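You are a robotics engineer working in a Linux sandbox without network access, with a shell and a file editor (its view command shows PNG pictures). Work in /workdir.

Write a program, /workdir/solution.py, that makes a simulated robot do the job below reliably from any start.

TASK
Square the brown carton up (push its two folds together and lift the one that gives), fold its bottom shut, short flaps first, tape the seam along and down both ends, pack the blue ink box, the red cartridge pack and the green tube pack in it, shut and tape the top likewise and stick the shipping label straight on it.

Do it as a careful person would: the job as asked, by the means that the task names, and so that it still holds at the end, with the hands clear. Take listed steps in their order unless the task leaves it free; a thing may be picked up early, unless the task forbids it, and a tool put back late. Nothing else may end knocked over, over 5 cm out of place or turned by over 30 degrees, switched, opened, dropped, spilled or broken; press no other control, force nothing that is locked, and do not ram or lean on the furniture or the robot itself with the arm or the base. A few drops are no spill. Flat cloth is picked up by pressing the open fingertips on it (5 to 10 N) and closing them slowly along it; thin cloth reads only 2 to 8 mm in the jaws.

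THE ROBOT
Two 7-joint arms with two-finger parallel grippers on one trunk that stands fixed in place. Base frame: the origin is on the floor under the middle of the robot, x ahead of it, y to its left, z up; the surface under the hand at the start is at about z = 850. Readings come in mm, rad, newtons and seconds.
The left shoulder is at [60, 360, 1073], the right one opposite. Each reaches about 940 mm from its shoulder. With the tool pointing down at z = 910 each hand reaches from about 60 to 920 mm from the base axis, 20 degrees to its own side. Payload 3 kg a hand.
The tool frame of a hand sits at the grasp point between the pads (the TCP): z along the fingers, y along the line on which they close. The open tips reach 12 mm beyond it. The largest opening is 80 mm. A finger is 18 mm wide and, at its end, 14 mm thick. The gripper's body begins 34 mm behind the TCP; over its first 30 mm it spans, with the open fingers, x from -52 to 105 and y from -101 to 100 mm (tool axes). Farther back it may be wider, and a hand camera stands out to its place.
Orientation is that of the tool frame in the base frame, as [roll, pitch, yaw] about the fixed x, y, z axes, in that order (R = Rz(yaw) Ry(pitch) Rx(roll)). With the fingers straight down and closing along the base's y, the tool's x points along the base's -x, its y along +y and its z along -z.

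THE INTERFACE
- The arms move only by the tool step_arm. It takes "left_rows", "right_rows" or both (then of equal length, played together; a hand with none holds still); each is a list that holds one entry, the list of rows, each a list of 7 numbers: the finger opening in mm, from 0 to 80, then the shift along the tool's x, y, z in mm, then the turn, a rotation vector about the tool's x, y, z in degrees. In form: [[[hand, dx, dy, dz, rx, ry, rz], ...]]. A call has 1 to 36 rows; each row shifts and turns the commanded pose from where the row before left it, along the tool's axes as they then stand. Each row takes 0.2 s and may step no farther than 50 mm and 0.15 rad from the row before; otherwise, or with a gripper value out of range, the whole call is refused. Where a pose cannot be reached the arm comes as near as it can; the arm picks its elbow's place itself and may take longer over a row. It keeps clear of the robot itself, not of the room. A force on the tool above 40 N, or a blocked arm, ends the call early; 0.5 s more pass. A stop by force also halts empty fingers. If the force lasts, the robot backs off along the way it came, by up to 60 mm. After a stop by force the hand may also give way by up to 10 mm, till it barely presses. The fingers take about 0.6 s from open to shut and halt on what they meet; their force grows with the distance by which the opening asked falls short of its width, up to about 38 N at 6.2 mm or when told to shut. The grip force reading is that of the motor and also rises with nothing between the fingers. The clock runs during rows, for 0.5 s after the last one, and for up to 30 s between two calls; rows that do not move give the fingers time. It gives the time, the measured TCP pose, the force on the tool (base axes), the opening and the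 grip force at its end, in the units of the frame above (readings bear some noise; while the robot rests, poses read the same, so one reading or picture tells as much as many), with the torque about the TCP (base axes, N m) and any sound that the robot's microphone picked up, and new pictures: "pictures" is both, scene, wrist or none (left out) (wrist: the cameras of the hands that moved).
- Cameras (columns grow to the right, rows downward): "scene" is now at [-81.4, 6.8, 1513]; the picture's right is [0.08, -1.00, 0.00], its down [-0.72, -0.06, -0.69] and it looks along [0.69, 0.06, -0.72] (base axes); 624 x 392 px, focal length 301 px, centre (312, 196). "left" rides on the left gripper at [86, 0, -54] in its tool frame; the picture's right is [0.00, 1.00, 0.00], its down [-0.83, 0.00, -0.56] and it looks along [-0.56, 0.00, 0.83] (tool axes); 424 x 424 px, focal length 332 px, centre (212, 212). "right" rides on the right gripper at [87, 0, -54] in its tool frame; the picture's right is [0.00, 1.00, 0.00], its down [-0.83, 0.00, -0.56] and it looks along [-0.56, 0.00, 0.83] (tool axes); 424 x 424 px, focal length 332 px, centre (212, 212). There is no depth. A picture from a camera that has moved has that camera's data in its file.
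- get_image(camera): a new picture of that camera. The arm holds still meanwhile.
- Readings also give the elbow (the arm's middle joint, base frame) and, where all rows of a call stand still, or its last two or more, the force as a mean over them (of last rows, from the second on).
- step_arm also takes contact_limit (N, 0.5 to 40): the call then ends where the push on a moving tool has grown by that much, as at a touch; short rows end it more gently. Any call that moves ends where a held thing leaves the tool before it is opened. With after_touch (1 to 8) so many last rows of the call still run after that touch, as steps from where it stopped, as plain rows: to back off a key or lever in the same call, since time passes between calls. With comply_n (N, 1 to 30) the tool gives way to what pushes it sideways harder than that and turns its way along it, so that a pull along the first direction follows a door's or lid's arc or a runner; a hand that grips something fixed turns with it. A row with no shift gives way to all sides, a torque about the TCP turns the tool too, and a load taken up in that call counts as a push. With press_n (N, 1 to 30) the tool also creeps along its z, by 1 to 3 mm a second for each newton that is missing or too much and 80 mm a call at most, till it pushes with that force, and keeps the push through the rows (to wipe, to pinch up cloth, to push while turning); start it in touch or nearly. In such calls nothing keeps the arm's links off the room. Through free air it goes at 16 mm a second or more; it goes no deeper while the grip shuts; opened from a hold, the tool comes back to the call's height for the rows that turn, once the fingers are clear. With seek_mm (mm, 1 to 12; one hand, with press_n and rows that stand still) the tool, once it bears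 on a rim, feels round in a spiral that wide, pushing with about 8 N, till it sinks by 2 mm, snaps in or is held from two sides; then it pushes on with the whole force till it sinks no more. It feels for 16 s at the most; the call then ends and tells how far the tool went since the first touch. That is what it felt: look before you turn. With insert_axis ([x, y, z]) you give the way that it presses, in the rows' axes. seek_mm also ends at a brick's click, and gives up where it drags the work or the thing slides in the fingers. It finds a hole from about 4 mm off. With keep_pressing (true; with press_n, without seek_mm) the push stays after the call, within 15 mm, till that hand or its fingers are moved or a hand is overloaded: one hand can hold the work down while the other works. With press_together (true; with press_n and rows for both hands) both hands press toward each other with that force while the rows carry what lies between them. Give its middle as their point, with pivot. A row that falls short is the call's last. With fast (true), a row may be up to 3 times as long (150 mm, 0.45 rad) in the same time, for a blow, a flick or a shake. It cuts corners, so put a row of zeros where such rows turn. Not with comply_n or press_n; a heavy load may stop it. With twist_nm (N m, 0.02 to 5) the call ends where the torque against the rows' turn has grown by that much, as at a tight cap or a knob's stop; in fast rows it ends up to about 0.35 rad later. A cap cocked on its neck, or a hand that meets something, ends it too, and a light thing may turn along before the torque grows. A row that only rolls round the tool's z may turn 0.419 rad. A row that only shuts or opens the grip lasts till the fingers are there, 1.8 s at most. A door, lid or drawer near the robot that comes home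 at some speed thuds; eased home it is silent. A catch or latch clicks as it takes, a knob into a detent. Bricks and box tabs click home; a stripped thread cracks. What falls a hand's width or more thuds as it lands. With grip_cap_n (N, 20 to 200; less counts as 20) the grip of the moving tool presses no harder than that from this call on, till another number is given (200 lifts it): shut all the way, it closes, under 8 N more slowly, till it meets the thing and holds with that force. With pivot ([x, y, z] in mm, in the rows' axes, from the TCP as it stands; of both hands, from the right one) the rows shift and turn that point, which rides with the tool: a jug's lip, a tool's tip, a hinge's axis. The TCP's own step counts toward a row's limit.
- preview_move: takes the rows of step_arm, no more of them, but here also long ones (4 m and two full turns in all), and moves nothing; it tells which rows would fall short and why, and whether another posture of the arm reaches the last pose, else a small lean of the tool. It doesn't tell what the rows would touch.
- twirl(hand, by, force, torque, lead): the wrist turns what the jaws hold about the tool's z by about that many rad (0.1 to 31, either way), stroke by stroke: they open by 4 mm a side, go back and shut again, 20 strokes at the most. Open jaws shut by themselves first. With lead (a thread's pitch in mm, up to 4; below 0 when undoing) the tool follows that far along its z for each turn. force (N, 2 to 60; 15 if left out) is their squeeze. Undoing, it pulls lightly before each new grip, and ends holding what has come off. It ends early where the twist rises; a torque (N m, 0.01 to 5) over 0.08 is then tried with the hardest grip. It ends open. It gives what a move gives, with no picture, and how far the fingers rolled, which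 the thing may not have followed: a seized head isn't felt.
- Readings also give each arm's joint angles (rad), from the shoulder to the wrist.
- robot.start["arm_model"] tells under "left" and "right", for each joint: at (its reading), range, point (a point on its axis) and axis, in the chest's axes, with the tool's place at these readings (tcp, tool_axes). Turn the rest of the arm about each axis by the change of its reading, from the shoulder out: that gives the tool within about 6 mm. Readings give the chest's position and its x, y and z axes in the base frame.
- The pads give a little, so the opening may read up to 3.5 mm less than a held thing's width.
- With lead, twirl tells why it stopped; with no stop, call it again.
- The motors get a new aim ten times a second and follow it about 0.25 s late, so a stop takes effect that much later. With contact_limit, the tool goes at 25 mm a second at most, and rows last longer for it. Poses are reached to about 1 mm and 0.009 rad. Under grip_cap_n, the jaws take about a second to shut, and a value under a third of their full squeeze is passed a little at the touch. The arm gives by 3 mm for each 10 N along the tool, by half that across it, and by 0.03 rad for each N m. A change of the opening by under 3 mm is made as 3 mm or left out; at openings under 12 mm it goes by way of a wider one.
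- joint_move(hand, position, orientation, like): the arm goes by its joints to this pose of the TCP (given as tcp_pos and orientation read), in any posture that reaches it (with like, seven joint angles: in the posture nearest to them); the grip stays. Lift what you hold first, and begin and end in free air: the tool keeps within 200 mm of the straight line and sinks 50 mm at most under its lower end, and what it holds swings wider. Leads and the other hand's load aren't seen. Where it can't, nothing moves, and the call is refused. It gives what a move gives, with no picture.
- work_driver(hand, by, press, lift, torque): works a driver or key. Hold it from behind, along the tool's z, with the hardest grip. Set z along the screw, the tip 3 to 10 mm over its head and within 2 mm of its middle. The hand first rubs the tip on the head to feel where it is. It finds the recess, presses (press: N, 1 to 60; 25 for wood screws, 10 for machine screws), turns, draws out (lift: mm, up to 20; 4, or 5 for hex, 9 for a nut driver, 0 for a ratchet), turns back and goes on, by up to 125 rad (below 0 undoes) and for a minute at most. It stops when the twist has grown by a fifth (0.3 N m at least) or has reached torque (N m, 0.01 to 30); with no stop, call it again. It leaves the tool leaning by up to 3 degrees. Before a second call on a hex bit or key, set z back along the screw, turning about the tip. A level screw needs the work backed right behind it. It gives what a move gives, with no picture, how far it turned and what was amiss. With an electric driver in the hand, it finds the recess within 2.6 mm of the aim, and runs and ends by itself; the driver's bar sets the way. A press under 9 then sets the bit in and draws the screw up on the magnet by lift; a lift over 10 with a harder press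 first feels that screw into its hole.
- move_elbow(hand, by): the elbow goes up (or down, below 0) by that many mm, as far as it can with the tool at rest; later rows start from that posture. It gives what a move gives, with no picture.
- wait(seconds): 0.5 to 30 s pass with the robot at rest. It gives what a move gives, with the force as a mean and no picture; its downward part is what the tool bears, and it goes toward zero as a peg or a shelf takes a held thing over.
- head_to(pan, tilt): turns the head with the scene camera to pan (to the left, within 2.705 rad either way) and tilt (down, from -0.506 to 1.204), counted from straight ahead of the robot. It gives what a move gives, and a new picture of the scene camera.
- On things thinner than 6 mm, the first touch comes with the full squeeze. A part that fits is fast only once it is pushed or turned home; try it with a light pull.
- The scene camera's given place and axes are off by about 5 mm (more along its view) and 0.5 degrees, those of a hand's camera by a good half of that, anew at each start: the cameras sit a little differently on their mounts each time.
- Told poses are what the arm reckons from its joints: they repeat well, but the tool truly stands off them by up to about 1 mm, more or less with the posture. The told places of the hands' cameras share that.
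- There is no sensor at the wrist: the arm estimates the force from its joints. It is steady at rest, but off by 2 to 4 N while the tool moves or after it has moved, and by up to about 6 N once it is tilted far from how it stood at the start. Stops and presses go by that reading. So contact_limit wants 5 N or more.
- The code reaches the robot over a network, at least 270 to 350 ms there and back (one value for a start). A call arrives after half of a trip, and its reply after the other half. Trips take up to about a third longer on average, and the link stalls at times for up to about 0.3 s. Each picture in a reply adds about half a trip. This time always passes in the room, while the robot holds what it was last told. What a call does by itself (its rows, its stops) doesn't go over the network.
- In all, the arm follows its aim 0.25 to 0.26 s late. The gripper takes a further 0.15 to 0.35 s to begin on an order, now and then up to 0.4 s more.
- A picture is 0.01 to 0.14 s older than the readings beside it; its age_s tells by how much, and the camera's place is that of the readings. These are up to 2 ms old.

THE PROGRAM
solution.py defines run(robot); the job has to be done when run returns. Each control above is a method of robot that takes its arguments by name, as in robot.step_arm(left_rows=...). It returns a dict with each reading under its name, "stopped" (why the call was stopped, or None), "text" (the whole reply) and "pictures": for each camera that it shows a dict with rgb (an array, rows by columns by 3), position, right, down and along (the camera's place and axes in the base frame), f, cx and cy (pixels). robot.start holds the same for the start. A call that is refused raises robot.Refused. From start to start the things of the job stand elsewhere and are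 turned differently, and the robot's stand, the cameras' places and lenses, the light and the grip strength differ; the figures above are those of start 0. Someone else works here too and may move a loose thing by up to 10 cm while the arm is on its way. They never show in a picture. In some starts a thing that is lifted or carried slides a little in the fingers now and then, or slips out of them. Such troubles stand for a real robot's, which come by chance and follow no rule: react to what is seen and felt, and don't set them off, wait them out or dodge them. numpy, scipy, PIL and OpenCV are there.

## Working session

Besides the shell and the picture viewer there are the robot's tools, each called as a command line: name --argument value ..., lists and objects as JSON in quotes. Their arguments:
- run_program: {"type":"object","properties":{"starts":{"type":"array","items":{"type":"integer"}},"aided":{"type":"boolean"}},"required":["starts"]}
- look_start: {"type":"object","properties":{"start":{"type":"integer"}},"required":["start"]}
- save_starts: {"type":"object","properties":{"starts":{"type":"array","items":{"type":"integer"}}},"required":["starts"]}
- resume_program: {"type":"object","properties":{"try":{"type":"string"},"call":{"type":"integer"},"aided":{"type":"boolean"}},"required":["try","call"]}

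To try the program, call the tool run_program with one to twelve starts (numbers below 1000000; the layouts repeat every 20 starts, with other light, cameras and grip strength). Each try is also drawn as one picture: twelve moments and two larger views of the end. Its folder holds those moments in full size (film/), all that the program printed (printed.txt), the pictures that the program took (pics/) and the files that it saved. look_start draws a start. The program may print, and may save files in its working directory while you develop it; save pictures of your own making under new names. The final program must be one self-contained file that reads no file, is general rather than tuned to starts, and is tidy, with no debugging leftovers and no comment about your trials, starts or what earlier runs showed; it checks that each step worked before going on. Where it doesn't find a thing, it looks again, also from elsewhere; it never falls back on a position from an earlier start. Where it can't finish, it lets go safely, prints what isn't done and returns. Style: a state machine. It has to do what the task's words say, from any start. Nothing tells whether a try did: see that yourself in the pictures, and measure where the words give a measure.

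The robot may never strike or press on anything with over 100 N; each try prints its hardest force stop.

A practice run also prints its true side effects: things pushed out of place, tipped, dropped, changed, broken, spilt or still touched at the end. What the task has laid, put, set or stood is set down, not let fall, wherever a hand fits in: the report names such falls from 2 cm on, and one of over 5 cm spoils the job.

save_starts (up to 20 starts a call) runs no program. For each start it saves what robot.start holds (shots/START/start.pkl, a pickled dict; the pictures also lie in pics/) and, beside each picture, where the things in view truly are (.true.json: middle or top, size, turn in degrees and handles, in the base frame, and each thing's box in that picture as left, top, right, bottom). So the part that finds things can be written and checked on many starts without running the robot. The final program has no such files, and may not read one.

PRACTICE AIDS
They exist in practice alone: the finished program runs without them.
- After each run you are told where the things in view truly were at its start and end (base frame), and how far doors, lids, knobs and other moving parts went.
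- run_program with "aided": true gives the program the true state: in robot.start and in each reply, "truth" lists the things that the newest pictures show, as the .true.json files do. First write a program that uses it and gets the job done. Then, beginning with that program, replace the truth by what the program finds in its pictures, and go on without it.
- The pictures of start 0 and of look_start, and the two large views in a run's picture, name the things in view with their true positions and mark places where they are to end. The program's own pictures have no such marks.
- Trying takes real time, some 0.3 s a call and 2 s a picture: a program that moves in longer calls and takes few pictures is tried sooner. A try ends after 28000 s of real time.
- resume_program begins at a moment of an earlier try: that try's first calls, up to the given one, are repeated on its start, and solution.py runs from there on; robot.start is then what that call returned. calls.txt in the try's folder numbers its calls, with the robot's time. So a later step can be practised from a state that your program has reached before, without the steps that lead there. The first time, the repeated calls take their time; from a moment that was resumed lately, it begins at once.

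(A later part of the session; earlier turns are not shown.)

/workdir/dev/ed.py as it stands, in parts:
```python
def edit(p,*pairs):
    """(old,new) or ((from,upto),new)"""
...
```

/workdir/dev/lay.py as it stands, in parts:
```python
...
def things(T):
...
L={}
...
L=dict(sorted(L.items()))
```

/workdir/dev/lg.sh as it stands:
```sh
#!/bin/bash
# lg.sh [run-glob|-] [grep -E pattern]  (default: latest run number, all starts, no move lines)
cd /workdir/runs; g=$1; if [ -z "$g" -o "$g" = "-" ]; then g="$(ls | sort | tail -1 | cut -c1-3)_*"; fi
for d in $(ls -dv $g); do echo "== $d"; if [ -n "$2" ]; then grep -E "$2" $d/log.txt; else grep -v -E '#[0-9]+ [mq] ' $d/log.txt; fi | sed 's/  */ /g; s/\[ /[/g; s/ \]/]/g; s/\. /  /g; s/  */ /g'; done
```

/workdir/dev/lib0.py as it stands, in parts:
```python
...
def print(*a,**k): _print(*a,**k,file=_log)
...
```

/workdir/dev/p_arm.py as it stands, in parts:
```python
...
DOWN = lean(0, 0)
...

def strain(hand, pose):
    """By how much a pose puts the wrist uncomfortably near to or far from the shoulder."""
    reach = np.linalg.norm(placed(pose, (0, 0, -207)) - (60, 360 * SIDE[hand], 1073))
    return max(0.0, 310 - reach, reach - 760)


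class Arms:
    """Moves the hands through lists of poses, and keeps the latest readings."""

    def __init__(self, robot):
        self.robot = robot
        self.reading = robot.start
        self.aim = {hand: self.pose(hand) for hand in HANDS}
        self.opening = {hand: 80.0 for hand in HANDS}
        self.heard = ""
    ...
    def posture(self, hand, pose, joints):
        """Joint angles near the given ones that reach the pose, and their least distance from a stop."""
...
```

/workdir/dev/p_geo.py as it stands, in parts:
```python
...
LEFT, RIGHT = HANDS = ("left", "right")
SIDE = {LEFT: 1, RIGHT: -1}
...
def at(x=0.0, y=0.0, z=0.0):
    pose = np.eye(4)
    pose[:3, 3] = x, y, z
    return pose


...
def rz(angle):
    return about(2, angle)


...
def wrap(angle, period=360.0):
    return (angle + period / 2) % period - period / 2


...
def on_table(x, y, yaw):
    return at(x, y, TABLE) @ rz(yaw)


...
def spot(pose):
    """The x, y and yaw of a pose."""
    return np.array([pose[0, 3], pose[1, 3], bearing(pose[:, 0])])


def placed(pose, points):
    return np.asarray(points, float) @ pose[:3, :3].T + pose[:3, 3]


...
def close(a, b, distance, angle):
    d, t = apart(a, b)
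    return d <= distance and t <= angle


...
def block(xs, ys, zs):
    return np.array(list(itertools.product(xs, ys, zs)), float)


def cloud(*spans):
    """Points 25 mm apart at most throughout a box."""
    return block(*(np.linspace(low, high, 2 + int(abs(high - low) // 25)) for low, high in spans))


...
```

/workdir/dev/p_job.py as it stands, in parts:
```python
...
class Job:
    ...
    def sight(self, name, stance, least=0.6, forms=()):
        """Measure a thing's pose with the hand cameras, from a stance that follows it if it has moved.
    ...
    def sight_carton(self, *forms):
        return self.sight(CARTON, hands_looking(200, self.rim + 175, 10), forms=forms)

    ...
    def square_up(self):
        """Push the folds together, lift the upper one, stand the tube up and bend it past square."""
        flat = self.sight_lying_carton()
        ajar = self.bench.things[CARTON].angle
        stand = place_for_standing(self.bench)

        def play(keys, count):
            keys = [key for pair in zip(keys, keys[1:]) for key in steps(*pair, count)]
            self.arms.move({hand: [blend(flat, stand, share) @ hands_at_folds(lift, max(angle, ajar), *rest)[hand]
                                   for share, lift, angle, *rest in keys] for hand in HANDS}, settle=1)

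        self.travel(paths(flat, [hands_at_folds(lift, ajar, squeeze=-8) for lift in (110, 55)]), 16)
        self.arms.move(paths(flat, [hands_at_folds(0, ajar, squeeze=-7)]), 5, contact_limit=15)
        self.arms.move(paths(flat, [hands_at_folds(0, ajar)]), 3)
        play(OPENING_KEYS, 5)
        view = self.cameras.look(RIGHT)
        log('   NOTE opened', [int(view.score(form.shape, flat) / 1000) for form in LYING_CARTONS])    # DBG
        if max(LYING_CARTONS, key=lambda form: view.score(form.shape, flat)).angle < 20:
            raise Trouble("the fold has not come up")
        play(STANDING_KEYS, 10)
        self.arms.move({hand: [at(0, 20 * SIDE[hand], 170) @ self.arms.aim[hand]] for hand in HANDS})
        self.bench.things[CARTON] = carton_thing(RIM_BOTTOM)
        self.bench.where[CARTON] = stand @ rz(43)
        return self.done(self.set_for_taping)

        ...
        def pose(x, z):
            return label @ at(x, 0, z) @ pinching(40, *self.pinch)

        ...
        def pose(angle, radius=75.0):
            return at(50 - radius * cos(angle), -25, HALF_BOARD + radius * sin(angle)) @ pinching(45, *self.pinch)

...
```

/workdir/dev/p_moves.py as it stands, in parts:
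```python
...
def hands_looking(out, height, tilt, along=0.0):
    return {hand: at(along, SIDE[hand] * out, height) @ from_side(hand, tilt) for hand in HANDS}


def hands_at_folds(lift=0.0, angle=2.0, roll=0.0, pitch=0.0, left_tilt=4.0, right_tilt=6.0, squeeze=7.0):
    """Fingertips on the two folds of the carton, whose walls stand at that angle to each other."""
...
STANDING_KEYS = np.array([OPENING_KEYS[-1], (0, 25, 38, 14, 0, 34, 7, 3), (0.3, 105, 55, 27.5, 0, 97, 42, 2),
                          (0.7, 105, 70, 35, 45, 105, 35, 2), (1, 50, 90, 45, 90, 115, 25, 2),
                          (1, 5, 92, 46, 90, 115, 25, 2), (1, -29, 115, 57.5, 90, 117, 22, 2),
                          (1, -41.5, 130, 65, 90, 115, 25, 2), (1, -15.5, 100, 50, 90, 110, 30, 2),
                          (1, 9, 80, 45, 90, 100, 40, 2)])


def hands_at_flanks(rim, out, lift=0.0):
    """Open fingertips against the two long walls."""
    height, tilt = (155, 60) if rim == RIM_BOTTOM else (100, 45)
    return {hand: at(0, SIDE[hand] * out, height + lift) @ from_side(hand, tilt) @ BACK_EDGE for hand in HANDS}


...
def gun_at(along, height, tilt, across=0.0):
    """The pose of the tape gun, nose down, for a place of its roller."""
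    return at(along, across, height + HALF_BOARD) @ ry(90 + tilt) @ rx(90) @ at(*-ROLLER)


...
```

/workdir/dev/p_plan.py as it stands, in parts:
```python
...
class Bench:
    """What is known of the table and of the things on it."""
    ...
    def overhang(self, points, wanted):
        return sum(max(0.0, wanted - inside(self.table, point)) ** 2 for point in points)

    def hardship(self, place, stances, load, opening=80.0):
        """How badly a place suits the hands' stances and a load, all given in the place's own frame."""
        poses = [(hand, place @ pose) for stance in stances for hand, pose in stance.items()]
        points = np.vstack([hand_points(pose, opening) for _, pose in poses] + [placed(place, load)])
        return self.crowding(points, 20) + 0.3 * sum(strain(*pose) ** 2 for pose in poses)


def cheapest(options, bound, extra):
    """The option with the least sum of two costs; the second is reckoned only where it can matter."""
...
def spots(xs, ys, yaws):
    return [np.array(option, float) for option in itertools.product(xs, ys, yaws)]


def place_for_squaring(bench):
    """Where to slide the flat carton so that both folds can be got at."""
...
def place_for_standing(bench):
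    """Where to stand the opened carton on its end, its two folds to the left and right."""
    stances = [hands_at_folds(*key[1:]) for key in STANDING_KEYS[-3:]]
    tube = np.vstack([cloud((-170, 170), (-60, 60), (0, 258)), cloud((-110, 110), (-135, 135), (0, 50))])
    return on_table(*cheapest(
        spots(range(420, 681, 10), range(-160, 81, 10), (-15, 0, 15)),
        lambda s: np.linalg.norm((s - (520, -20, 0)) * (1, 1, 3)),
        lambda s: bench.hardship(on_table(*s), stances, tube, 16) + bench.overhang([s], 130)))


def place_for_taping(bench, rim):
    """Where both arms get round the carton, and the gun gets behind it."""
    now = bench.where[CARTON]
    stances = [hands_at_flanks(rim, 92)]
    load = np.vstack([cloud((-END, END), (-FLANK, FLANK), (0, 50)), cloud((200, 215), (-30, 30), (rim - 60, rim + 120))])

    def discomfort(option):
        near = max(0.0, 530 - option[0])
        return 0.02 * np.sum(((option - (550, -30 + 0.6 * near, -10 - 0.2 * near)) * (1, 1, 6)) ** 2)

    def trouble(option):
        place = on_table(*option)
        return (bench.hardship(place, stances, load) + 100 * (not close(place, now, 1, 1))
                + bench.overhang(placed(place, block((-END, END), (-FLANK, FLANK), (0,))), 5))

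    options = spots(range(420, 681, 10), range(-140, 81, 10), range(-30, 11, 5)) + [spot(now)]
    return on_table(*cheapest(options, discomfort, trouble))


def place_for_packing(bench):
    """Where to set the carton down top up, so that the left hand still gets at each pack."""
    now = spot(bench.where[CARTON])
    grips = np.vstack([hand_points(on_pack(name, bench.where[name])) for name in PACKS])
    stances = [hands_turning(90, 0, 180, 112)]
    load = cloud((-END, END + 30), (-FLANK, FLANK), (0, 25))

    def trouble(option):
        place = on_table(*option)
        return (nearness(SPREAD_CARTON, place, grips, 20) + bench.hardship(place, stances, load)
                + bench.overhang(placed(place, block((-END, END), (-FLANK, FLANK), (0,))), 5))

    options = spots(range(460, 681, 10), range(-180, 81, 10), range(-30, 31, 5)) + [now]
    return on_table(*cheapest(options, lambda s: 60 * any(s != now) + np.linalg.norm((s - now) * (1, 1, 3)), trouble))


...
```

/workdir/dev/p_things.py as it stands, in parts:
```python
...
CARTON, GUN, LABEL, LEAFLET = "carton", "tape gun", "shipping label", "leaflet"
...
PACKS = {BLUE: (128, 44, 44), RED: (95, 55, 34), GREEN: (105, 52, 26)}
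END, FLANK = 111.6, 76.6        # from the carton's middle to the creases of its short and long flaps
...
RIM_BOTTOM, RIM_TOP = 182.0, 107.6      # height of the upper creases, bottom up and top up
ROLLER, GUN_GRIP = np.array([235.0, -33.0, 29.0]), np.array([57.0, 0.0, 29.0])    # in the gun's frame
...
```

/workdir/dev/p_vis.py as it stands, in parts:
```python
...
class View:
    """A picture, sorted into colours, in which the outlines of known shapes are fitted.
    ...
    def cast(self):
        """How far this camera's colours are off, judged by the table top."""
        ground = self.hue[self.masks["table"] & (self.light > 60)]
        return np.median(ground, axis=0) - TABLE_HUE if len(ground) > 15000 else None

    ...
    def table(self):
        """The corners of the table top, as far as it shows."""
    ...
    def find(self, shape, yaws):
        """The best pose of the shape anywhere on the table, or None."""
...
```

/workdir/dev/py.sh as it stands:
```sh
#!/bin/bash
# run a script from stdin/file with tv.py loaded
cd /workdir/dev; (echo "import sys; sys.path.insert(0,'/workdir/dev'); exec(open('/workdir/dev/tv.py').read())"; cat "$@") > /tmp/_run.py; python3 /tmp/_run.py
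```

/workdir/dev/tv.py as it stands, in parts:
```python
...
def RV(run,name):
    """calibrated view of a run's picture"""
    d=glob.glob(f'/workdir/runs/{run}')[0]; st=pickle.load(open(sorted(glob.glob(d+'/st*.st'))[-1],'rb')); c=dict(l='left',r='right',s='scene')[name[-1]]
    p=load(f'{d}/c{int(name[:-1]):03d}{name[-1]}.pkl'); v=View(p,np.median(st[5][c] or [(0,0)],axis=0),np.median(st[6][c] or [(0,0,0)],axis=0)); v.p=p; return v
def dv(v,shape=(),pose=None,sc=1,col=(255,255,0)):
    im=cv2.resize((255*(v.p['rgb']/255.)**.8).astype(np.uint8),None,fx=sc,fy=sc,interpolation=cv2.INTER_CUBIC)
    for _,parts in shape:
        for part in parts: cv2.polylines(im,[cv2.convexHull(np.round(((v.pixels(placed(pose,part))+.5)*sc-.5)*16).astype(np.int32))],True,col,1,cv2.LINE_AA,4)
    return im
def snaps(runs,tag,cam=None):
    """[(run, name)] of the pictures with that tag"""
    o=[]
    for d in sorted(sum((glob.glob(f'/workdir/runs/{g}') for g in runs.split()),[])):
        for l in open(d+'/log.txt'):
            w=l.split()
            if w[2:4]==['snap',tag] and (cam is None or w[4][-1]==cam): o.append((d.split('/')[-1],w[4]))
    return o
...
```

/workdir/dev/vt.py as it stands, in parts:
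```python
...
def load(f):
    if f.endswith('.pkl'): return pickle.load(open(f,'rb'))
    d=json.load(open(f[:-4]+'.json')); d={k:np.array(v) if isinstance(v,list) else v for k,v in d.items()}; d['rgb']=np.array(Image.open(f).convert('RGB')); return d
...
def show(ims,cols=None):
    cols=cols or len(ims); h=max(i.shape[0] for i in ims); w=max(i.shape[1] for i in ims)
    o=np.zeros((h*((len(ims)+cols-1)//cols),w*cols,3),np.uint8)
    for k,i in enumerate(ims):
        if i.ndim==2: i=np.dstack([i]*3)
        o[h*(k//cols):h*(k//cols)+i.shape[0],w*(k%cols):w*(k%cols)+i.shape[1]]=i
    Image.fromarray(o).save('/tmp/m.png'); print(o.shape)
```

View /workdir/runs/050_start45/film.png

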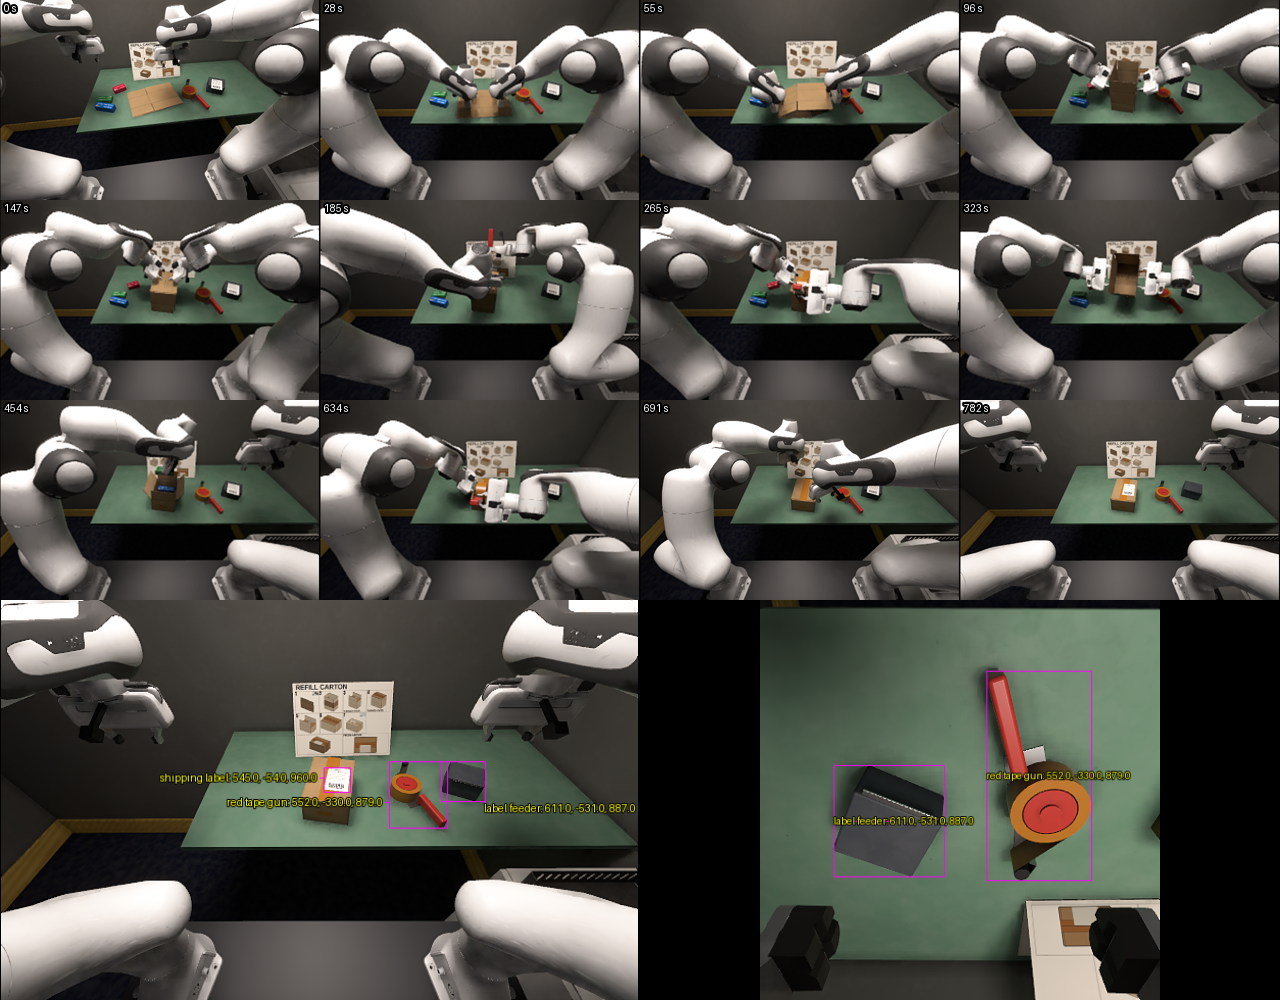

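```bash
cd /workdir && dev/lg.sh 050_start40 '.' | tail -45 | cut -c1-200; dev/lg.sh 050_start41 '.' | sed -n '/TAKE_GUN/,$p' | cut -c1-200 | head -50
```

```text
 #32 q l[-0.04, 0.14, 0.26, 2.33, 0.05, 0.65, -1.36] | r[0.24, 0.21, 0.1, 2.22, 0.13, 0.69, -1.36]
 #33 m l[566.9 240.1 864.4] F[0.7 0.8 -1.5] g15.8 | r[577.5 -165.7 868.7] F[0 0.4 -1.1] g16.2
 #33 q l[-0.03, 0.27, 0.24, 2.34, 0.0, 0.52, -1.34] | r[0.24, 0.32, 0.1, 2.23, 0.13, 0.56, -1.37]
 #34 m l[567.7 231.6 864.6] F[-0.5 14.5 0.4] g16.0 | r[577.3 -157.1 869.] F[0.7 -13.8 1.5] g16.2
 #34 q l[-0.01, 0.28, 0.24, 2.33, -0.01, 0.53, -1.31] | r[0.26, 0.33, 0.1, 2.22, 0.12, 0.57, -1.34]
 #35 m l[567.4 222.9 864.2] F[0.2 9 -1.4] g16.0 | r[577.6 -147.2 938.7] F[0.6 -8.4 2.5] g16.2
 #35 q l[-0.0, 0.28, 0.25, 2.33, -0.01, 0.53, -1.29] | r[0.26, 0.2, 0.12, 2.19, 0.11, 0.73, -1.31]
 NOTE opened [-16, -7, 1, 10, 12, 12]
 #37 m l[539 120.5 1077.3] F[-3 0.3 -1.7] g15.8 | r[566.8 -186.7 1063.9] F[-0.8 -2.9 -0.8] g16.2
 #37 q l[-0.24, 0.1, 0.33, 2.28, 1.47, 1.48, -1.09] | r[-0.11, 0.45, 0.08, 1.8, 1.06, 1.95, -1.09]
 #38 m l[564.2 65.5 1005.6] F[-0.6 -1.9 -4.1] g15.8 | r[547.6 -145.1 1006.] F[-1.2 -1.9 -0.3] g16.2
 #38 q l[-0.21, 0.54, 0.41, 1.94, 1.25, 1.57, -0.84] | r[-0.08, 0.4, 0.09, 2.09, 1.32, 1.72, -0.93]
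 #39 m l[553.5 116.2 1008.7] F[-2.1 -2.2 -1.4] g15.8 | r[557.9 -196.1 1009.6] F[0.5 -1.2 0.3] g16.2
 #39 q l[-0.28, 0.46, 0.38, 2.03, 1.24, 1.62, -0.88] | r[-0.14, 0.45, 0.05, 2.0, 1.21, 1.83, -0.92]
 #40 m l[552.9 136.9 1179.1] F[-2.6 -1.8 -2.4] g15.8 | r[558.4 -216.6 1179.5] F[-0.9 0.3 0.4] g16.2
 #40 q l[-0.35, 0.16, 0.39, 2.0, 1.34, 1.8, -0.6] | r[-0.2, 0.18, 0.05, 1.95, 1.28, 1.98, -0.62]
SET_FOR_TAPING #40 t122
 #41 T right hand out of reach, approached as far as the arm can: row 11 (row 11: the arm is stretched; short by 11.0 mm and 0.14 rad)
 #41 m l[463.1 97.7 1205.9] F[0.4 -0.5 -2.3] g80.0 | r[644.4 -181.4 1204.9] F[-2.8 0.1 0.9] g80.0
 #41 q l[-0.28, -0.37, 0.5, 2.15, 0.9, 1.45, -0.47] | r[-0.02, 0.95, 0.23, 0.43, 0.72, 2.41, -1.1]
TROUBLE set_for_taping a pose is out of reach
 S bw=92 rw=88 lw=88 
AGAIN a pose is out of reach
RECOVER #42 t126
 #43 m l[420 430 1200.5] F[0.6 0.6 -1.3] g80.0
 #43 q l[-0.18, -0.61, -0.01, 2.32, -0.0, 1.43, -0.19]
 #44 m r[419.5 -430.5 1199.3] F[1.2 0.4 0.2] g80.0
 #44 q r[-0.19, -0.61, 0.0, 2.32, -0.0, 1.43, -0.19]
SET_FOR_TAPING #46 t134
 #47 m l[381.5 78.2 1206.8] F[1.3 -0.4 -0.7] g80.0 | r[713.9 -139.2 1208.3] F[-0.1 -1.3 0.] g80.0
 #47 q l[0.19, -0.59, 0.42, 2.28, 0.24, 1.24, -0.06] | r[0.22, 0.71, 0.13, 0.65, 0.06, 1.9, -2.22]
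 #49 sight carton [554.7 -41 56.1] err [-1.8 -1.5 -0.6] fit [97 98] 0.0 bw=92 lw=88 rw=88 
 place_for_taping [550 -30 -10.] 0.6s
 #50 T right hand out of reach, approached as far as the arm can: row 2 (row 2: the arm is stretched; short by 4.0 mm and 0.07 rad)
 #50 m l[390 72.8 1199.7] F[0.4 0 -1.5] g80.0 | r[710.9 -138.2 1205.1] F[0.4 -1 -0.6] g80.0
 #50 q l[-0.47, -0.99, 0.83, 2.32, 0.8, 1.35, -0.49] | r[0.22, 0.83, 0.14, 0.44, 0.09, 2.02, -2.21]
TROUBLE set_for_taping a pose is out of reach
 S bw=92 lw=88 rw=88 
AGAIN a pose is out of reach
GIVE_UP #51 t147
 #52 m l[419.6 430 1199.5] F[2 -0.4 -1.] g80.0
 #52 q l[-0.18, -0.61, -0.01, 2.32, -0.0, 1.43, -0.19]
 #53 m r[420.1 -430 1199.7] F[-0.5 0.6 -0.7] g80.0
 #53 q r[-0.19, -0.61, -0.0, 2.32, 0.0, 1.43, -0.19]
END #53 t155
TAKE_GUN #58 t173
 #59 m r[528.5 -249.5 1149.6] F[3.2 -1.2 0.3] g79.9
 #59 q r[0.73, -0.35, -0.52, 2.23, 0.07, 1.11, -1.18]
 #60 m r[419.9 -430 1200.] F[2.9 0.6 2.2] g79.9
 #60 q r[-0.18, -0.61, -0.01, 2.32, -0.0, 1.43, -0.18]
 #61 m r[506.6 -376.7 990.] F[0.9 0.3 3.2] g79.9
 #61 q r[-0.09, -0.19, 0.06, 2.51, 0.01, 0.82, -0.22]
 #62 sight tape gun [481.5 -384.6 10.8] err [1.5 -0.6 0.8] fit [81] 0.0 
 #63 m r[537.4 -374.4 925.9] F[-1.7 1.5 2.9] g50.0
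 #63 q r[-0.09, 0.02, 0.06, 2.46, -0.01, 0.65, -0.21]
 #64 m r[537.8 -374.3 894.3] F[2.6 0.6 3.1] g50.0
 #64 q r[-0.09, 0.1, 0.06, 2.47, -0.02, 0.57, -0.2]
 #65 m r[537.7 -374.3 894.4] F[3.8 -0.1 6.] g22.0
 #65 q r[-0.09, 0.1, 0.06, 2.47, -0.02, 0.57, -0.2]
 #66 m r[537.6 -373.7 1014.3] F[1.5 0.7 -3.] g22.0
 #66 q r[-0.09, -0.13, 0.06, 2.38, 0.0, 0.9, -0.22]
 #67 m r[645.7 -233.4 1256.] F[1.7 -0.1 -2.6] g22.0
 #67 q r[-0.16, 0.05, 0.03, 1.96, 1.57, 1.56, 1.13]
 NOTE gun 23.9 [58.1 15.3 0.6] [0.1 0 9.7]
TAPE #69 t195
 #70 T heard: thud
 #70 T stopped in row 3 (right hand): the held thing left the tool; the commanded pose is now the measured one
 #70 m r[682.8 -176.7 1248.6] F[2.4 -0.4 3.3] g0.0
 #70 q r[-0.09, 0.16, 0.08, 1.84, 1.6, 1.44, 1.22]
TROUBLE tape stopped in row 3 (right hand): the held thing left the tool; the commanded pose is now the measured one
 S rbf=90 rw=90 fbf=86 bbf=87 bw=90 lbf=90 lw=90 
AGAIN stopped in row 3 (right hand): the held thing left the tool; the commanded pose is now the measured one
RECOVER #71 t198
 #72 m l[471.4 -14.7 1155.5] F[0 -0.2 -0.4] g49.7
 #72 q l[0.14, -0.22, 0.6, 2.14, -0.08, 0.88, 0.61]
 #73 m l[420.7 428.9 1199.9] F[0.9 -0.7 -1.2] g49.7
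 #73 q l[-0.18, -0.61, -0.01, 2.32, -0.0, 1.42, -0.19]
 #74 m r[419.7 -430.4 1199.9] F[2.8 0.8 2.5] g0.0
 #74 q r[-0.2, -0.61, 0.0, 2.32, 0.01, 1.43, -0.2]
 #77 m r[510.9 -380.4 989.3] F[1.9 0 2.7] g79.9
 #77 q r[-0.11, -0.18, 0.07, 2.5, 0.0, 0.82, -0.23]
 #79 m r[510.9 -379.4 1150.] F[2.1 2.2 1.3] g79.9
 #79 q r[-0.11, -0.34, 0.06, 2.23, 0.01, 1.25, -0.24]
 #80 m r[420.6 -429.9 1200.2] F[2.2 -1 4.5] g79.9
 #80 q r[-0.18, -0.61, -0.01, 2.32, -0.01, 1.43, -0.19]
 #83 T right hand out of reach, approached as far as the arm can: row 13 (row 13: the arm is stretched; short by 16.0 mm and 0.0 rad)
 #83 m r[819.1 -280.8 1114.4] F[2.2 1 0.8] g79.9
 #83 q r[0.06, 0.95, 0.12, 0.5, -0.1, 1.7, 0.18]
TROUBLE recover a pose is out of reach
 S lw=90 lbf=87 bbf=52 bw=90 fbf=51 rbf=87 
AGAIN a pose is out of reach
GIVE_UP #84 t227
 #85 T right hand out of reach, approached as far as the arm can: row 1 (row 1: the arm is stretched; short by 33.0 mm and 0.0 rad)
 #85 m r[818.1 -280.8 1117.1] F[2.1 -0.4 1.] g79.9
 #85 q r[0.07, 0.95, 0.12, 0.49, -0.1, 1.71, 0.18]
```

```bash
cd /workdir && dev/lg.sh 050_start56 'place_for|^[A-Z]| q r' | sed -n '/place_for_tap/,$p' | cut -c1-200 | head -70
```

```text
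 place_for_taping [490 0 -20.] 1.2s
FOLD_SHORT_FLAPS #37 t103
 #39 q r[-0.18, -0.61, -0.01, 2.32, -0.0, 1.43, -0.19]
 #46 q r[0.5, -0.92, 0.64, 2.78, -0.01, 1.02, -0.26]
FOLD_LONG_FLAPS #46 t129
 #47 q r[0.49, -0.95, 0.57, 2.64, -0.04, 1.19, -0.32]
 #48 q r[1.07, -0.56, -0.64, 2.61, 0.68, 0.44, -1.36]
 #49 q r[1.53, -0.15, -0.93, 2.4, 1.32, 0.38, -1.82]
 #55 q r[1.29, -0.38, -0.75, 2.52, 0.91, 0.35, -1.51]
 #56 q r[0.63, -0.62, -0.28, 2.52, 0.03, 1.05, -0.85]
TAKE_GUN #57 t165
 #58 q r[0.63, -0.63, -0.28, 2.5, 0.03, 1.07, -0.84]
 #59 q r[-0.18, -0.61, -0.01, 2.32, -0.0, 1.43, -0.19]
 #60 q r[-0.09, -0.52, 0.11, 2.81, 0.07, 0.85, -0.11]
 #62 q r[-0.09, -0.23, 0.15, 2.8, 0.06, 0.58, -0.07]
 #63 q r[-0.09, -0.13, 0.15, 2.81, 0.04, 0.46, -0.06]
 #64 q r[-0.09, -0.13, 0.15, 2.81, 0.04, 0.46, -0.06]
 #65 q r[-0.07, -0.44, 0.12, 2.71, 0.07, 0.88, -0.09]
 #66 q r[-0.01, -0.36, -0.03, 2.4, 1.72, 1.28, 1.07]
TAPE #68 t186
 #69 q r[0.1, 0.26, 0.12, 1.94, 1.9, 1.1, 1.2]
 #70 q r[0.1, 0.24, 0.12, 1.97, 1.91, 1.1, 1.19]
 #71 q r[0.1, 0.24, 0.12, 1.97, 1.92, 1.1, 1.19]
 #72 q r[0.1, 0.23, 0.13, 1.98, 1.92, 1.1, 1.19]
 #73 q r[0.1, 0.23, 0.13, 1.98, 1.92, 1.1, 1.19]
 #74 q r[0.1, 0.23, 0.13, 1.99, 1.92, 1.1, 1.18]
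 #75 q r[0.1, 0.22, 0.13, 2.0, 1.93, 1.1, 1.17]
 #76 q r[0.11, 0.22, 0.13, 2.0, 1.93, 1.1, 1.16]
 #77 q r[0.11, 0.21, 0.13, 2.01, 1.94, 1.1, 1.15]
 #78 q r[0.13, 0.02, 0.15, 2.05, 1.9, 1.02, 1.16]
 #79 q r[0.14, -0.02, 0.16, 2.09, 1.92, 1.01, 1.11]
 #80 q r[0.14, -0.02, 0.16, 2.09, 1.93, 1.01, 1.11]
 #81 q r[0.14, -0.02, 0.16, 2.09, 1.93, 1.01, 1.1]
 #82 q r[0.14, -0.01, 0.16, 2.09, 1.93, 1.01, 1.1]
 #83 q r[0.14, -0.01, 0.16, 2.1, 1.93, 1.01, 1.09]
 #84 q r[0.14, -0.01, 0.16, 2.1, 1.93, 1.02, 1.09]
 #85 q r[0.14, -0.01, 0.16, 2.1, 1.94, 1.02, 1.09]
 #86 q r[0.14, -0.01, 0.16, 2.1, 1.94, 1.02, 1.08]
 #87 q r[0.14, -0.0, 0.16, 2.1, 1.94, 1.02, 1.08]
 #88 q r[0.21, -0.23, 0.22, 2.33, 2.08, 0.94, 0.99]
 #92 q r[0.28, -0.57, 0.46, 2.58, 2.37, 0.8, 0.44]
 #93 q r[0.32, -0.83, 0.84, 2.7, 2.8, 0.66, -0.01]
 #94 q r[0.32, -0.84, 0.87, 2.7, 2.83, 0.66, -0.04]
 #95 q r[0.24, -0.9, 0.97, 2.73, 2.86, 0.71, 0.02]
 #96 q r[0.24, -0.89, 0.96, 2.73, 2.86, 0.72, 0.02]
 #97 q r[0.24, -0.89, 0.96, 2.73, 2.85, 0.72, 0.02]
 #98 q r[0.23, -0.89, 0.96, 2.73, 2.85, 0.73, 0.02]
 #99 q r[0.23, -0.88, 0.96, 2.73, 2.84, 0.73, 0.02]
 #100 q r[0.23, -0.88, 0.95, 2.73, 2.84, 0.73, 0.02]
 #101 q r[0.23, -0.88, 0.95, 2.73, 2.84, 0.74, 0.03]
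 #102 q r[0.23, -0.87, 0.94, 2.73, 2.83, 0.74, 0.03]
 #103 q r[0.22, -0.87, 0.94, 2.73, 2.83, 0.74, 0.03]
 #104 q r[0.06, -1.07, 1.14, 2.78, 2.86, 0.86, 0.25]
TROUBLE tape a pose is out of reach
AGAIN a pose is out of reach
RECOVER #105 t263
 #106 q r[1.26, -1.72, -0.53, 2.82, 2.87, -0.45, -1.18]
TROUBLE recover a pose is out of reach
AGAIN a pose is out of reach
GIVE_UP #107 t270
 #108 q r[1.37, -1.61, -0.3, 2.59, 2.85, -0.57, -0.96]
 #111 q r[1.38, -1.61, -0.3, 2.59, 2.84, -0.57, -0.96]
END #111 t276
```

View /workdir/runs/050_start41/film.png

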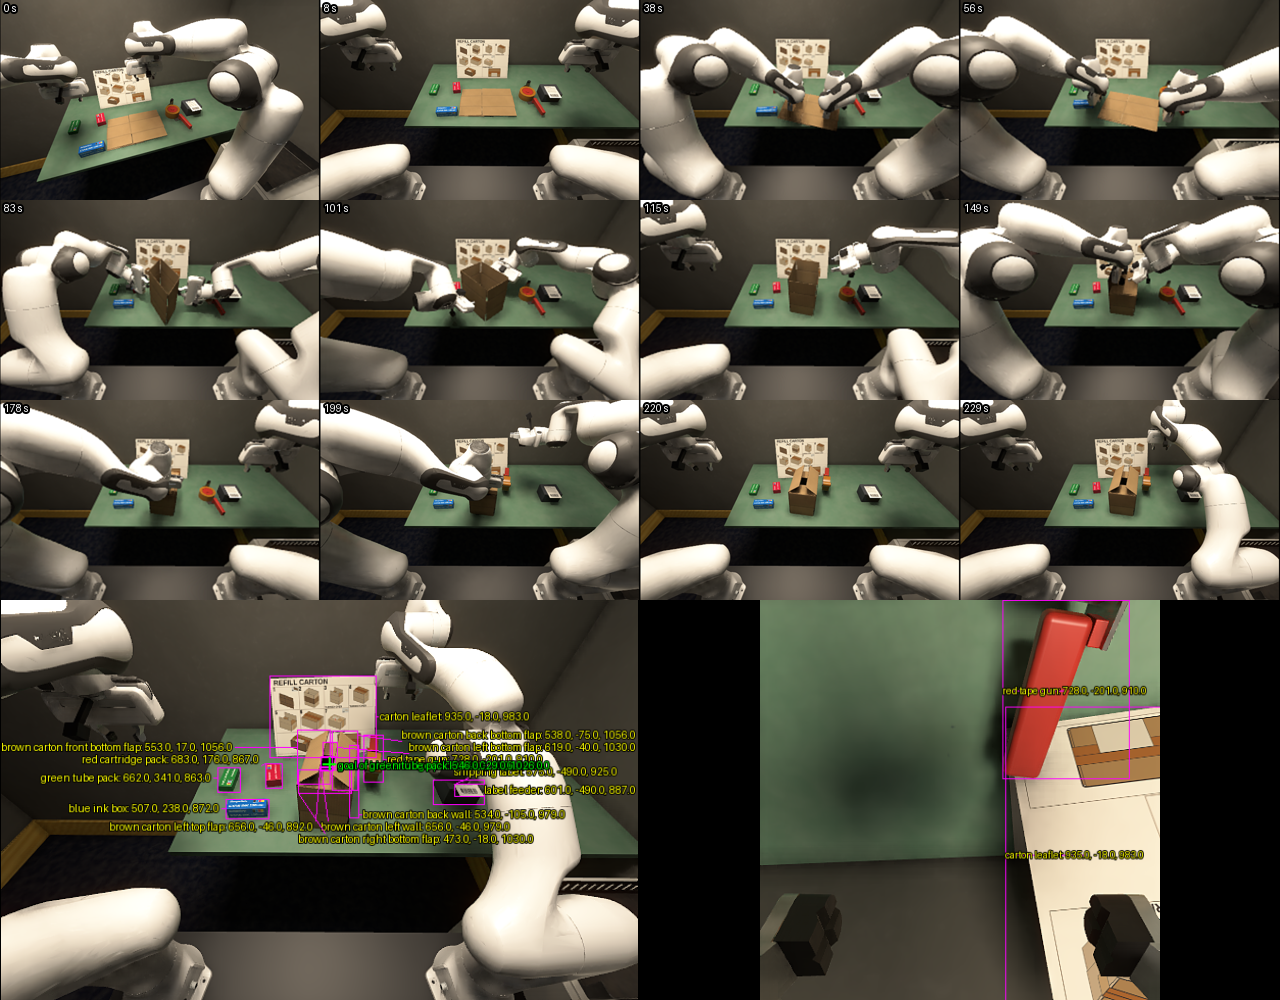

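```bash
cd /workdir
cat > /tmp/a.py <<'E'
for f in('p_arm','p_moves','p_plan'): exec(open(f'/workdir/dev/{f}.py').read())
st=pickle.load(open('/workdir/shots/3/start.pkl','rb'))
class R: start=st
A=Arms(R)
print(np.round(st['arm_model']['right']['range'],2).tolist())
grip=at(*GUN_GRIP)@at(z=9)@DOWN
for rim in (RIM_BOTTOM,RIM_TOP):
  for yaw in(0,-10,-20):
    print('rim',rim,'yaw',yaw,'  y=-60..90')
    for x in(440,470,500,530,560):
        s=''
        for y in range(-60,91,30):
            p=on_table(x,y,yaw)@at(z=rim)@gun_at(-134,-30,-52)@grip
            q,r=A.posture(RIGHT,p,[0.28,-0.57,0.46,2.58,2.37,0.8,0.44])
            w=placed(p,(0,0,-207))-(60,-360,1073); th=np.degrees(np.arccos(w@p[:3,2]/np.linalg.norm(w)))
            lo,hi=np.transpose(st['arm_model']['right']['range']); j=np.argmin(np.minimum(q-lo,hi-q))+1
            s+=f'{r:5.2f}j{j}({np.linalg.norm(w):.0f},{th:.0f}) '
        print(x,s)
E
dev/py.sh /tmp/a.py
```

```text
[[-2.86, 2.86], [-1.73, 1.73], [-2.86, 2.86], [0.1, 3.04], [-2.86, 2.86], [-0.58, 3.12], [-3.65, 2.08]]
rim 182.0 yaw 0   y=-60..90
440  0.00j4(165,59)  0.00j4(182,51)  0.00j4(202,45)  0.00j4(225,39)  0.09j4(249,35)  0.18j4(274,31) 
470  0.00j4(189,64)  0.00j4(204,56) -1.00j4(222,50)  0.04j4(243,44)  0.12j4(265,40)  0.21j4(289,36) 
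500 -1.00j4(215,67) -1.00j4(228,60)  0.01j4(244,54)  0.09j4(263,49)  0.16j4(284,44)  0.24j4(306,40) 
530 -1.00j4(241,70)  0.02j4(253,63)  0.08j4(268,57)  0.14j4(285,52)  0.21j4(304,48)  0.29j4(325,44) 
560  0.05j4(268,72)  0.09j4(279,66)  0.14j4(293,61)  0.21j4(309,56)  0.27j4(326,51)  0.35j4(346,47) 
rim 182.0 yaw -10   y=-60..90
440 -1.00j4(174,33)  0.00j4(197,28)  0.07j4(223,23)  0.07j5(249,20)  0.02j5(276,17) -1.00j5(303,15) 
470  0.00j4(191,38)  0.01j4(213,32)  0.09j4(237,28)  0.15j5(261,24)  0.10j5(287,21)  0.05j5(314,18) 
500  0.00j4(212,43)  0.04j4(232,37)  0.12j4(253,32)  0.20j4(277,28)  0.17j5(301,25)  0.13j5(327,22) 
530  0.01j4(234,47)  0.09j4(252,41)  0.16j4(273,36)  0.24j4(294,32)  0.24j5(318,28)  0.20j5(342,25) 
560  0.07j4(258,50)  0.14j4(275,45)  0.21j4(293,40)  0.29j4(314,36)  0.31j5(336,32)  0.27j5(359,29) 
rim 182.0 yaw -20   y=-60..90
440  0.00j5(207,19)  0.00j5(234,17) -1.00j5(262,15) -1.00j5(290,15) -1.00j2(318,14) -1.00j2(347,14) 
470  0.04j5(218,19)  0.00j5(244,16) -1.00j5(271,14) -1.00j5(298,13) -1.00j5(326,12) -1.00j5(354,11) 
500  0.11j5(233,22)  0.04j5(258,18) -1.00j5(283,15) -1.00j5(309,13) -1.00j5(336,12) -1.00j5(363,11) 
530  0.15j4(251,25)  0.11j5(274,21)  0.05j5(298,18)  0.00j5(323,15) -1.00j5(349,13) -1.00j5(375,11) 
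560  0.19j4(271,29)  0.18j5(292,25)  0.12j5(315,21)  0.06j5(338,18)  0.01j5(363,16) -1.00j5(389,13) 
rim 107.6 yaw 0   y=-60..90
440  0.00j4(152,56)  0.00j4(170,48) -1.00j4(192,41) -1.00j4(215,36)  0.03j4(240,32)  0.13j4(266,28) 
470  0.00j4(177,62)  0.00j4(193,54) -1.00j4(212,47) -1.00j4(234,42)  0.07j4(257,37)  0.16j4(281,34) 
500  0.00j4(204,66) -1.00j4(218,59) -1.00j4(235,52)  0.04j4(255,47)  0.12j4(276,42)  0.20j4(299,39) 
530 -1.00j4(232,69) -1.00j4(244,62)  0.04j4(260,56)  0.11j4(278,51)  0.18j4(297,47)  0.26j4(319,43) 
560  0.02j4(260,71)  0.06j4(271,65)  0.11j4(285,60)  0.17j4(301,55)  0.24j4(320,50)  0.32j4(340,46) 
rim 107.6 yaw -10   y=-60..90
440 -1.00j4(161,25) -1.00j4(186,20) -1.00j5(213,16) -1.00j5(240,13) -1.00j5(268,10) -1.00j5(296,8) 
470 -1.00j4(180,33) -1.00j4(203,27)  0.03j4(227,23)  0.00j5(253,19) -1.00j5(280,16) -1.00j5(307,14) 
500 -1.00j4(201,39) -1.00j4(222,33)  0.06j4(245,29)  0.10j5(269,25)  0.06j5(294,21)  0.02j5(320,18) 
530 -1.00j4(225,44)  0.03j4(244,39)  0.11j4(265,34)  0.19j5(287,30)  0.15j5(311,26)  0.11j5(335,23) 
560  0.03j4(250,48)  0.10j4(267,43)  0.17j4(286,38)  0.25j4(307,34)  0.23j5(329,30)  0.20j5(353,27) 
rim 107.6 yaw -20   y=-60..90
440 -1.00j4(196,2) -1.00j5(224,3) -1.00j2(253,5) -1.00j2(282,6) -1.00j2(311,8) -1.00j2(341,9) 
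470 -1.00j5(208,8) -1.00j5(235,5) -1.00j5(263,3) -1.00j5(291,2) -1.00j5(319,3) -1.00j5(348,4) 
500 -1.00j5(224,15) -1.00j5(249,11) -1.00j5(275,8) -1.00j5(302,5) -1.00j5(330,3) -1.00j5(357,2) 
530  0.02j5(242,21) -1.00j5(266,16) -1.00j5(290,13) -1.00j5(316,10) -1.00j5(342,8) -1.00j5(369,5) 
560  0.12j5(263,26)  0.06j5(285,21)  0.01j5(308,18) -1.00j5(332,14) -1.00j5(357,12) -1.00j5(383,9) 
```

```bash
cd /workdir && cat dev/ed.py && cat dev/lay.py | head -30 && cat > /tmp/e.py <<'E'
import sys; sys.path.insert(0,'/workdir/dev')
from ed import edit
edit('p_arm.py',(('def strain(','class Arms'),'''def to_wrist(hand, pose):
    """From the shoulder to the wrist."""
    return placed(pose, (0, 0, -207)) - (60, 360 * SIDE[hand], 1073)


def strain(hand, pose):
    """By how much a pose puts the wrist uncomfortably near to or far from the shoulder."""
    reach = np.linalg.norm(to_wrist(hand, pose))
    return max(0.0, 305 - reach, reach - 740)


def cramp(hand, pose):
    """A folded arm cannot point its hand straight away from the shoulder: by how much it comes too near to that."""
    arm = to_wrist(hand, pose)
    return max(0.0, 30 - np.degrees(np.arccos(arm @ pose[:3, 2] / np.linalg.norm(arm))))


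'''))
edit('p_plan.py',(('def place_for_taping','def place_for_packing'),'''def place_for_taping(bench, rim):
    """Where both arms get round the carton, and the gun gets at both its ends."""
    now = bench.where[CARTON]
    far, near = (at(z=rim) @ gun_at(*key) @ at(*GUN_GRIP) @ DOWN for key in ((140, -20, 20), (-134, -30, -52)))
    stances = [hands_at_flanks(rim, 92)]
    load = np.vstack([cloud((-END, END), (-FLANK, FLANK), (0, 50)), cloud((200, 215), (-30, 30), (rim - 60, rim + 120))])

    def discomfort(option):
        place = on_table(*option)
        return (0.01 * np.sum(((option - (550, 0, -8)) * (1, 1, 6)) ** 2) + 8 * cramp(RIGHT, place @ near) ** 2
                + 0.3 * (strain(RIGHT, place @ near) + strain(RIGHT, place @ far)) ** 2)

    def trouble(option):
        place = on_table(*option)
        return (bench.hardship(place, stances, load) + 100 * (not close(place, now, 1, 1))
                + bench.overhang(placed(place, block((-END, END), (-FLANK, FLANK), (0,))), 5))

    options = spots(range(420, 681, 10), range(-140, 131, 10), range(-24, 9, 4)) + [spot(now)]
    return on_table(*cheapest(options, discomfort, trouble))


'''),
('''    stances = [hands_at_folds(*key[1:]) for key in STANDING_KEYS[-3:]]
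''','''    stances = [hands_at_folds(*key[1:]) for key in STANDING_KEYS[-3:]]
    stances.append({hand: STOOD_UP @ pose for hand, pose in hands_at_flanks(RIM_BOTTOM, 125, 155).items()})
'''))
edit('p_moves.py',('''                          (1, 9, 80, 45, 90, 100, 40, 2)])
''','''                          (1, 9, 80, 45, 90, 100, 40, 2)])
STOOD_UP = rz(43)    # how the seam then runs
'''))
edit('p_job.py',('stand @ rz(43)','stand @ STOOD_UP'),
('''        return self.sight(CARTON, hands_looking(200, self.rim + 175, 10), forms=forms)''',
'''        yaw = spot(self.bench.where[CARTON])[2]
        stance = {hand: rz(np.clip(yaw, -20, 20) - yaw) @ pose for hand, pose in hands_looking(200, self.rim + 175, 10).items()}
        return self.sight(CARTON, stance, forms=forms)'''))
E
python3 /tmp/e.py
cat > dev/plans.py <<'E'
for f in('p_arm','p_moves','p_plan'): exec(open(f'/workdir/dev/{f}.py').read())
from multiprocessing import Pool
def one(k):
    l=L[k]; b=Bench(); v=View(load(l['dir']+'/scene.pkl')); v=View(load(l['dir']+'/scene.pkl'),v.cast()); b.table=v.table()
    for n,t in b.things.items():
        p=v.find(t.shape,t.yaws)
        if p is not None: x,y,a=spot(p); b.where[n]=on_table(x,y,wrap(a,180) if n==CARTON else a)
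    s=f'{k:2d} {len(b.where)} flat {spot(b.where[CARTON]).round()}'
    def rep(tag,p,rim=None):
        b.where[CARTON]=p; o=f' {tag}{spot(p).round().astype(int)}'
        if rim:
            near=p@at(z=rim)@gun_at(-134,-30,-52)@at(*GUN_GRIP)@DOWN
            load=np.vstack([cloud((-END, END), (-FLANK, FLANK), (0, 50)), cloud((200, 215), (-30, 30), (rim - 60, rim + 120))])
            o+=f'(s{strain(RIGHT,near):.0f} c{cramp(RIGHT,near):.0f} h{b.hardship(p,[hands_at_flanks(rim,92)],load):.0f})'
        return o
    s+=rep('sq',place_for_squaring(b))+rep('st',place_for_standing(b)@STOOD_UP)+rep('tb',place_for_taping(b,RIM_BOTTOM),RIM_BOTTOM)
    if all(n in b.where for n in PACKS): s+=rep('pk',place_for_packing(b))
    for n in PACKS: b.where.pop(n,None)
    s+=rep('tt',place_for_taping(b,RIM_TOP),RIM_TOP)
    return ' '.join(s.replace('. ',' ').replace('[ ','[').split())
with Pool(6) as P: print('\n'.join(P.map(one,sorted(L))))
E
dev/py.sh /workdir/dev/plans.py
```

```text
def edit(p,*pairs):
    """(old,new) or ((from,upto),new)"""
    p='/workdir/dev/'+p; s=open(p).read()
    for a,b in pairs:
        if isinstance(a,tuple): i=s.index(a[0]); j=s.index(a[1],i); s=s[:i]+b+s[j:]
        else:
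            assert a in s,(p,a); s=s.replace(a,b)
    open(p,'w').write(s)
"""True layouts: L[k] = dict(dir, flat=(x,y,yaw), gun=(hx,hy,yaw), label=(x,y,yaw of pinched end->far end), feeder, leaf, blue/red/green)"""
import json,glob,pickle,numpy as np
def things(T):
    o={}
    if 'brown carton back wall' in T and 'brown carton left wall' in T:
        b=T['brown carton back wall']; l=T['brown carton left wall']; d=np.array(l['centre'][:2])-b['pivot'][:2]; a=np.arctan2(-d[0],d[1]); ey=d/np.linalg.norm(d)
        o['flat']=np.r_[(np.array(l['centre'][:2])-110*ey+b['pivot'][:2]+185*ey+b['centre'][:2]+75*ey)/3,np.degrees(a)]
    for k,n,dy in(('label','shipping label',90),('feeder','label feeder',90),('leaf','carton leaflet',90),('blue','blue ink box',0),('red','red cartridge pack',0),('green','green tube pack',0)):
        if n in T: o[k]=np.r_[T[n]['centre'][:2],T[n]['yaw']+dy]
    if 'red tape gun' in T: g=T['red tape gun']; o['gun']=np.r_[g['handles'][0][:2],g['yaw']]
    return o
L={}
for d in glob.glob('/workdir/runs/03[456]_start*'):
    k=int(d.split('start')[1])%20; T={}
    for f in glob.glob(f'/workdir/shots/{k}/pics/*.true.json'): T.update({t['name']:t for t in json.load(open(f))['things']})
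    for f in glob.glob(d+'/*.pkl'): T.update({t['name']:t for t in pickle.load(open(f,'rb'))['truth']})
    L[k]=dict(things(T),dir=d)
L=dict(sorted(L.items()))
0 7 flat [654 24 41.] sq[534 -66 41] st[530 -30 58] tb[570 0 -8](s0 c0 h0) pk[620 -60 -15] tt[570 10 -8](s0 c0 h0)
1 7 flat [549 -46 0.] sq[489 -66 -16] st[520 -20 43] tb[560 10 -8](s0 c0 h0) pk[550 -30 0] tt[570 10 -8](s0 c0 h0)
2 7 flat [578 -64 9.] sq[518 -84 5] st[500 -10 43] tb[560 10 -8](s0 c0 h0) pk[560 -50 0] tt[520 50 -8](s5 c1 h2)
3 7 flat [557 -46 0.] sq[537 -26 0] st[520 -20 43] tb[560 10 -8](s0 c0 h0) pk[560 0 -10] tt[560 0 -10](s12 c0 h0)
4 7 flat [624 -17 52.] sq[564 -57 24] st[540 0 43] tb[560 10 -8](s0 c0 h0) pk[570 -10 -10] tt[570 -10 -10](s11 c0 h0)
5 7 flat [576 -42 14.] sq[486 -22 -10] st[520 -20 43] tb[560 10 -8](s0 c0 h0) pk[560 0 -10] tt[560 0 -10](s12 c0 h0)
6 7 flat [553 -81 8.] sq[533 -61 4] st[520 -20 43] tb[560 10 -8](s0 c0 h0) pk[560 10 -8] tt[540 40 -8](s0 c0 h0)
7 7 flat [573 -70 -1.] sq[523 -80 -9] st[520 -20 43] tb[560 10 -8](s0 c0 h0) pk[550 -50 -10] tt[540 40 -8](s0 c0 h0)
8 7 flat [566 -103 22.] sq[526 -103 22] st[520 -40 43] tb[560 10 -8](s0 c0 h0) pk[530 -70 -15] tt[570 10 -8](s0 c0 h0)
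9 7 flat [646 -89 37.] sq[596 -89 9] st[520 -20 43] tb[560 10 -8](s0 c0 h0) pk[560 -60 -5] tt[570 10 -8](s0 c0 h0)
10 7 flat [479 -74 10.] sq[479 -24 -10] st[470 0 43] tb[490 60 -4](s15 c0 h76) pk[470 -30 -15] tt[460 110 0](s4 c1 h34)
11 7 flat [451 -74 11.] sq[461 -64 3] st[520 -20 43] tb[560 10 -8](s0 c0 h0) pk[570 -50 -10] tt[570 10 -8](s0 c0 h0)
12 7 flat [500 -89 -0.] sq[480 -89 -16] st[520 -20 43] tb[560 10 -8](s0 c0 h0) pk[560 -60 0] tt[540 40 -8](s0 c0 h0)
13 7 flat [657 -46 -1.] sq[637 -26 -9] st[570 50 28] tb[570 0 -8](s0 c0 h0) pk[570 0 -8] tt[570 0 -8](s7 c0 h0)
14 7 flat [454 -108 -6.] sq[464 -98 -14] st[530 -30 43] tb[550 20 -8](s1 c0 h1) pk[550 -70 10] tt[520 50 -8](s5 c1 h0)
15 7 flat [456 -126 40.] sq[456 -76 -8] st[500 -50 43] tb[520 10 -12](s20 c1 h7) pk[500 -60 -25] tt[490 80 -4](s6 c1 h0)
16 7 flat [360 -8 15.] sq[460 32 27] st[470 20 28] tb[480 60 -4](s20 c0 h21) pk[460 -40 -20] tt[460 110 0](s4 c1 h23)
17 7 flat [380 -64 -10.] sq[470 -64 -14] st[520 -20 43] tb[530 40 -8](s0 c0 h3) pk[530 -20 0] tt[500 80 -4](s0 c0 h0)
18 7 flat [453 -75 -17.] sq[453 -75 -17] st[520 -20 43] tb[560 10 -8](s0 c0 h0) pk[550 -50 -10] tt[540 40 -8](s0 c0 h0)
19 7 flat [475 -52 5.] sq[465 -42 5] st[520 -20 43] tb[560 10 -8](s0 c0 h0) pk[560 -50 -5] tt[540 40 -8](s0 c0 h0)
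```

```bash
cd /workdir && cat > /tmp/a.py <<'E'
ims=[]
for tag in('seam','ends'):
    for r,n in snaps('050_start45',tag):
        if n[-1]=='s': continue
        v=RV(r,n); ims.append(dv(v))
print(len(ims)); show(ims,4) if show.__code__.co_argcount>1 else show(ims)
E
sed -n 1,40p dev/vt.py | grep -A8 "def show"; dev/py.sh /tmp/a.py
```

```text
def show(ims,cols=None):
    cols=cols or len(ims); h=max(i.shape[0] for i in ims); w=max(i.shape[1] for i in ims)
    o=np.zeros((h*((len(ims)+cols-1)//cols),w*cols,3),np.uint8)
    for k,i in enumerate(ims):
        if i.ndim==2: i=np.dstack([i]*3)
        o[h*(k//cols):h*(k//cols)+i.shape[0],w*(k%cols):w*(k%cols)+i.shape[1]]=i
    Image.fromarray(o).save('/tmp/m.png'); print(o.shape)
8
(848, 1696, 3)
```

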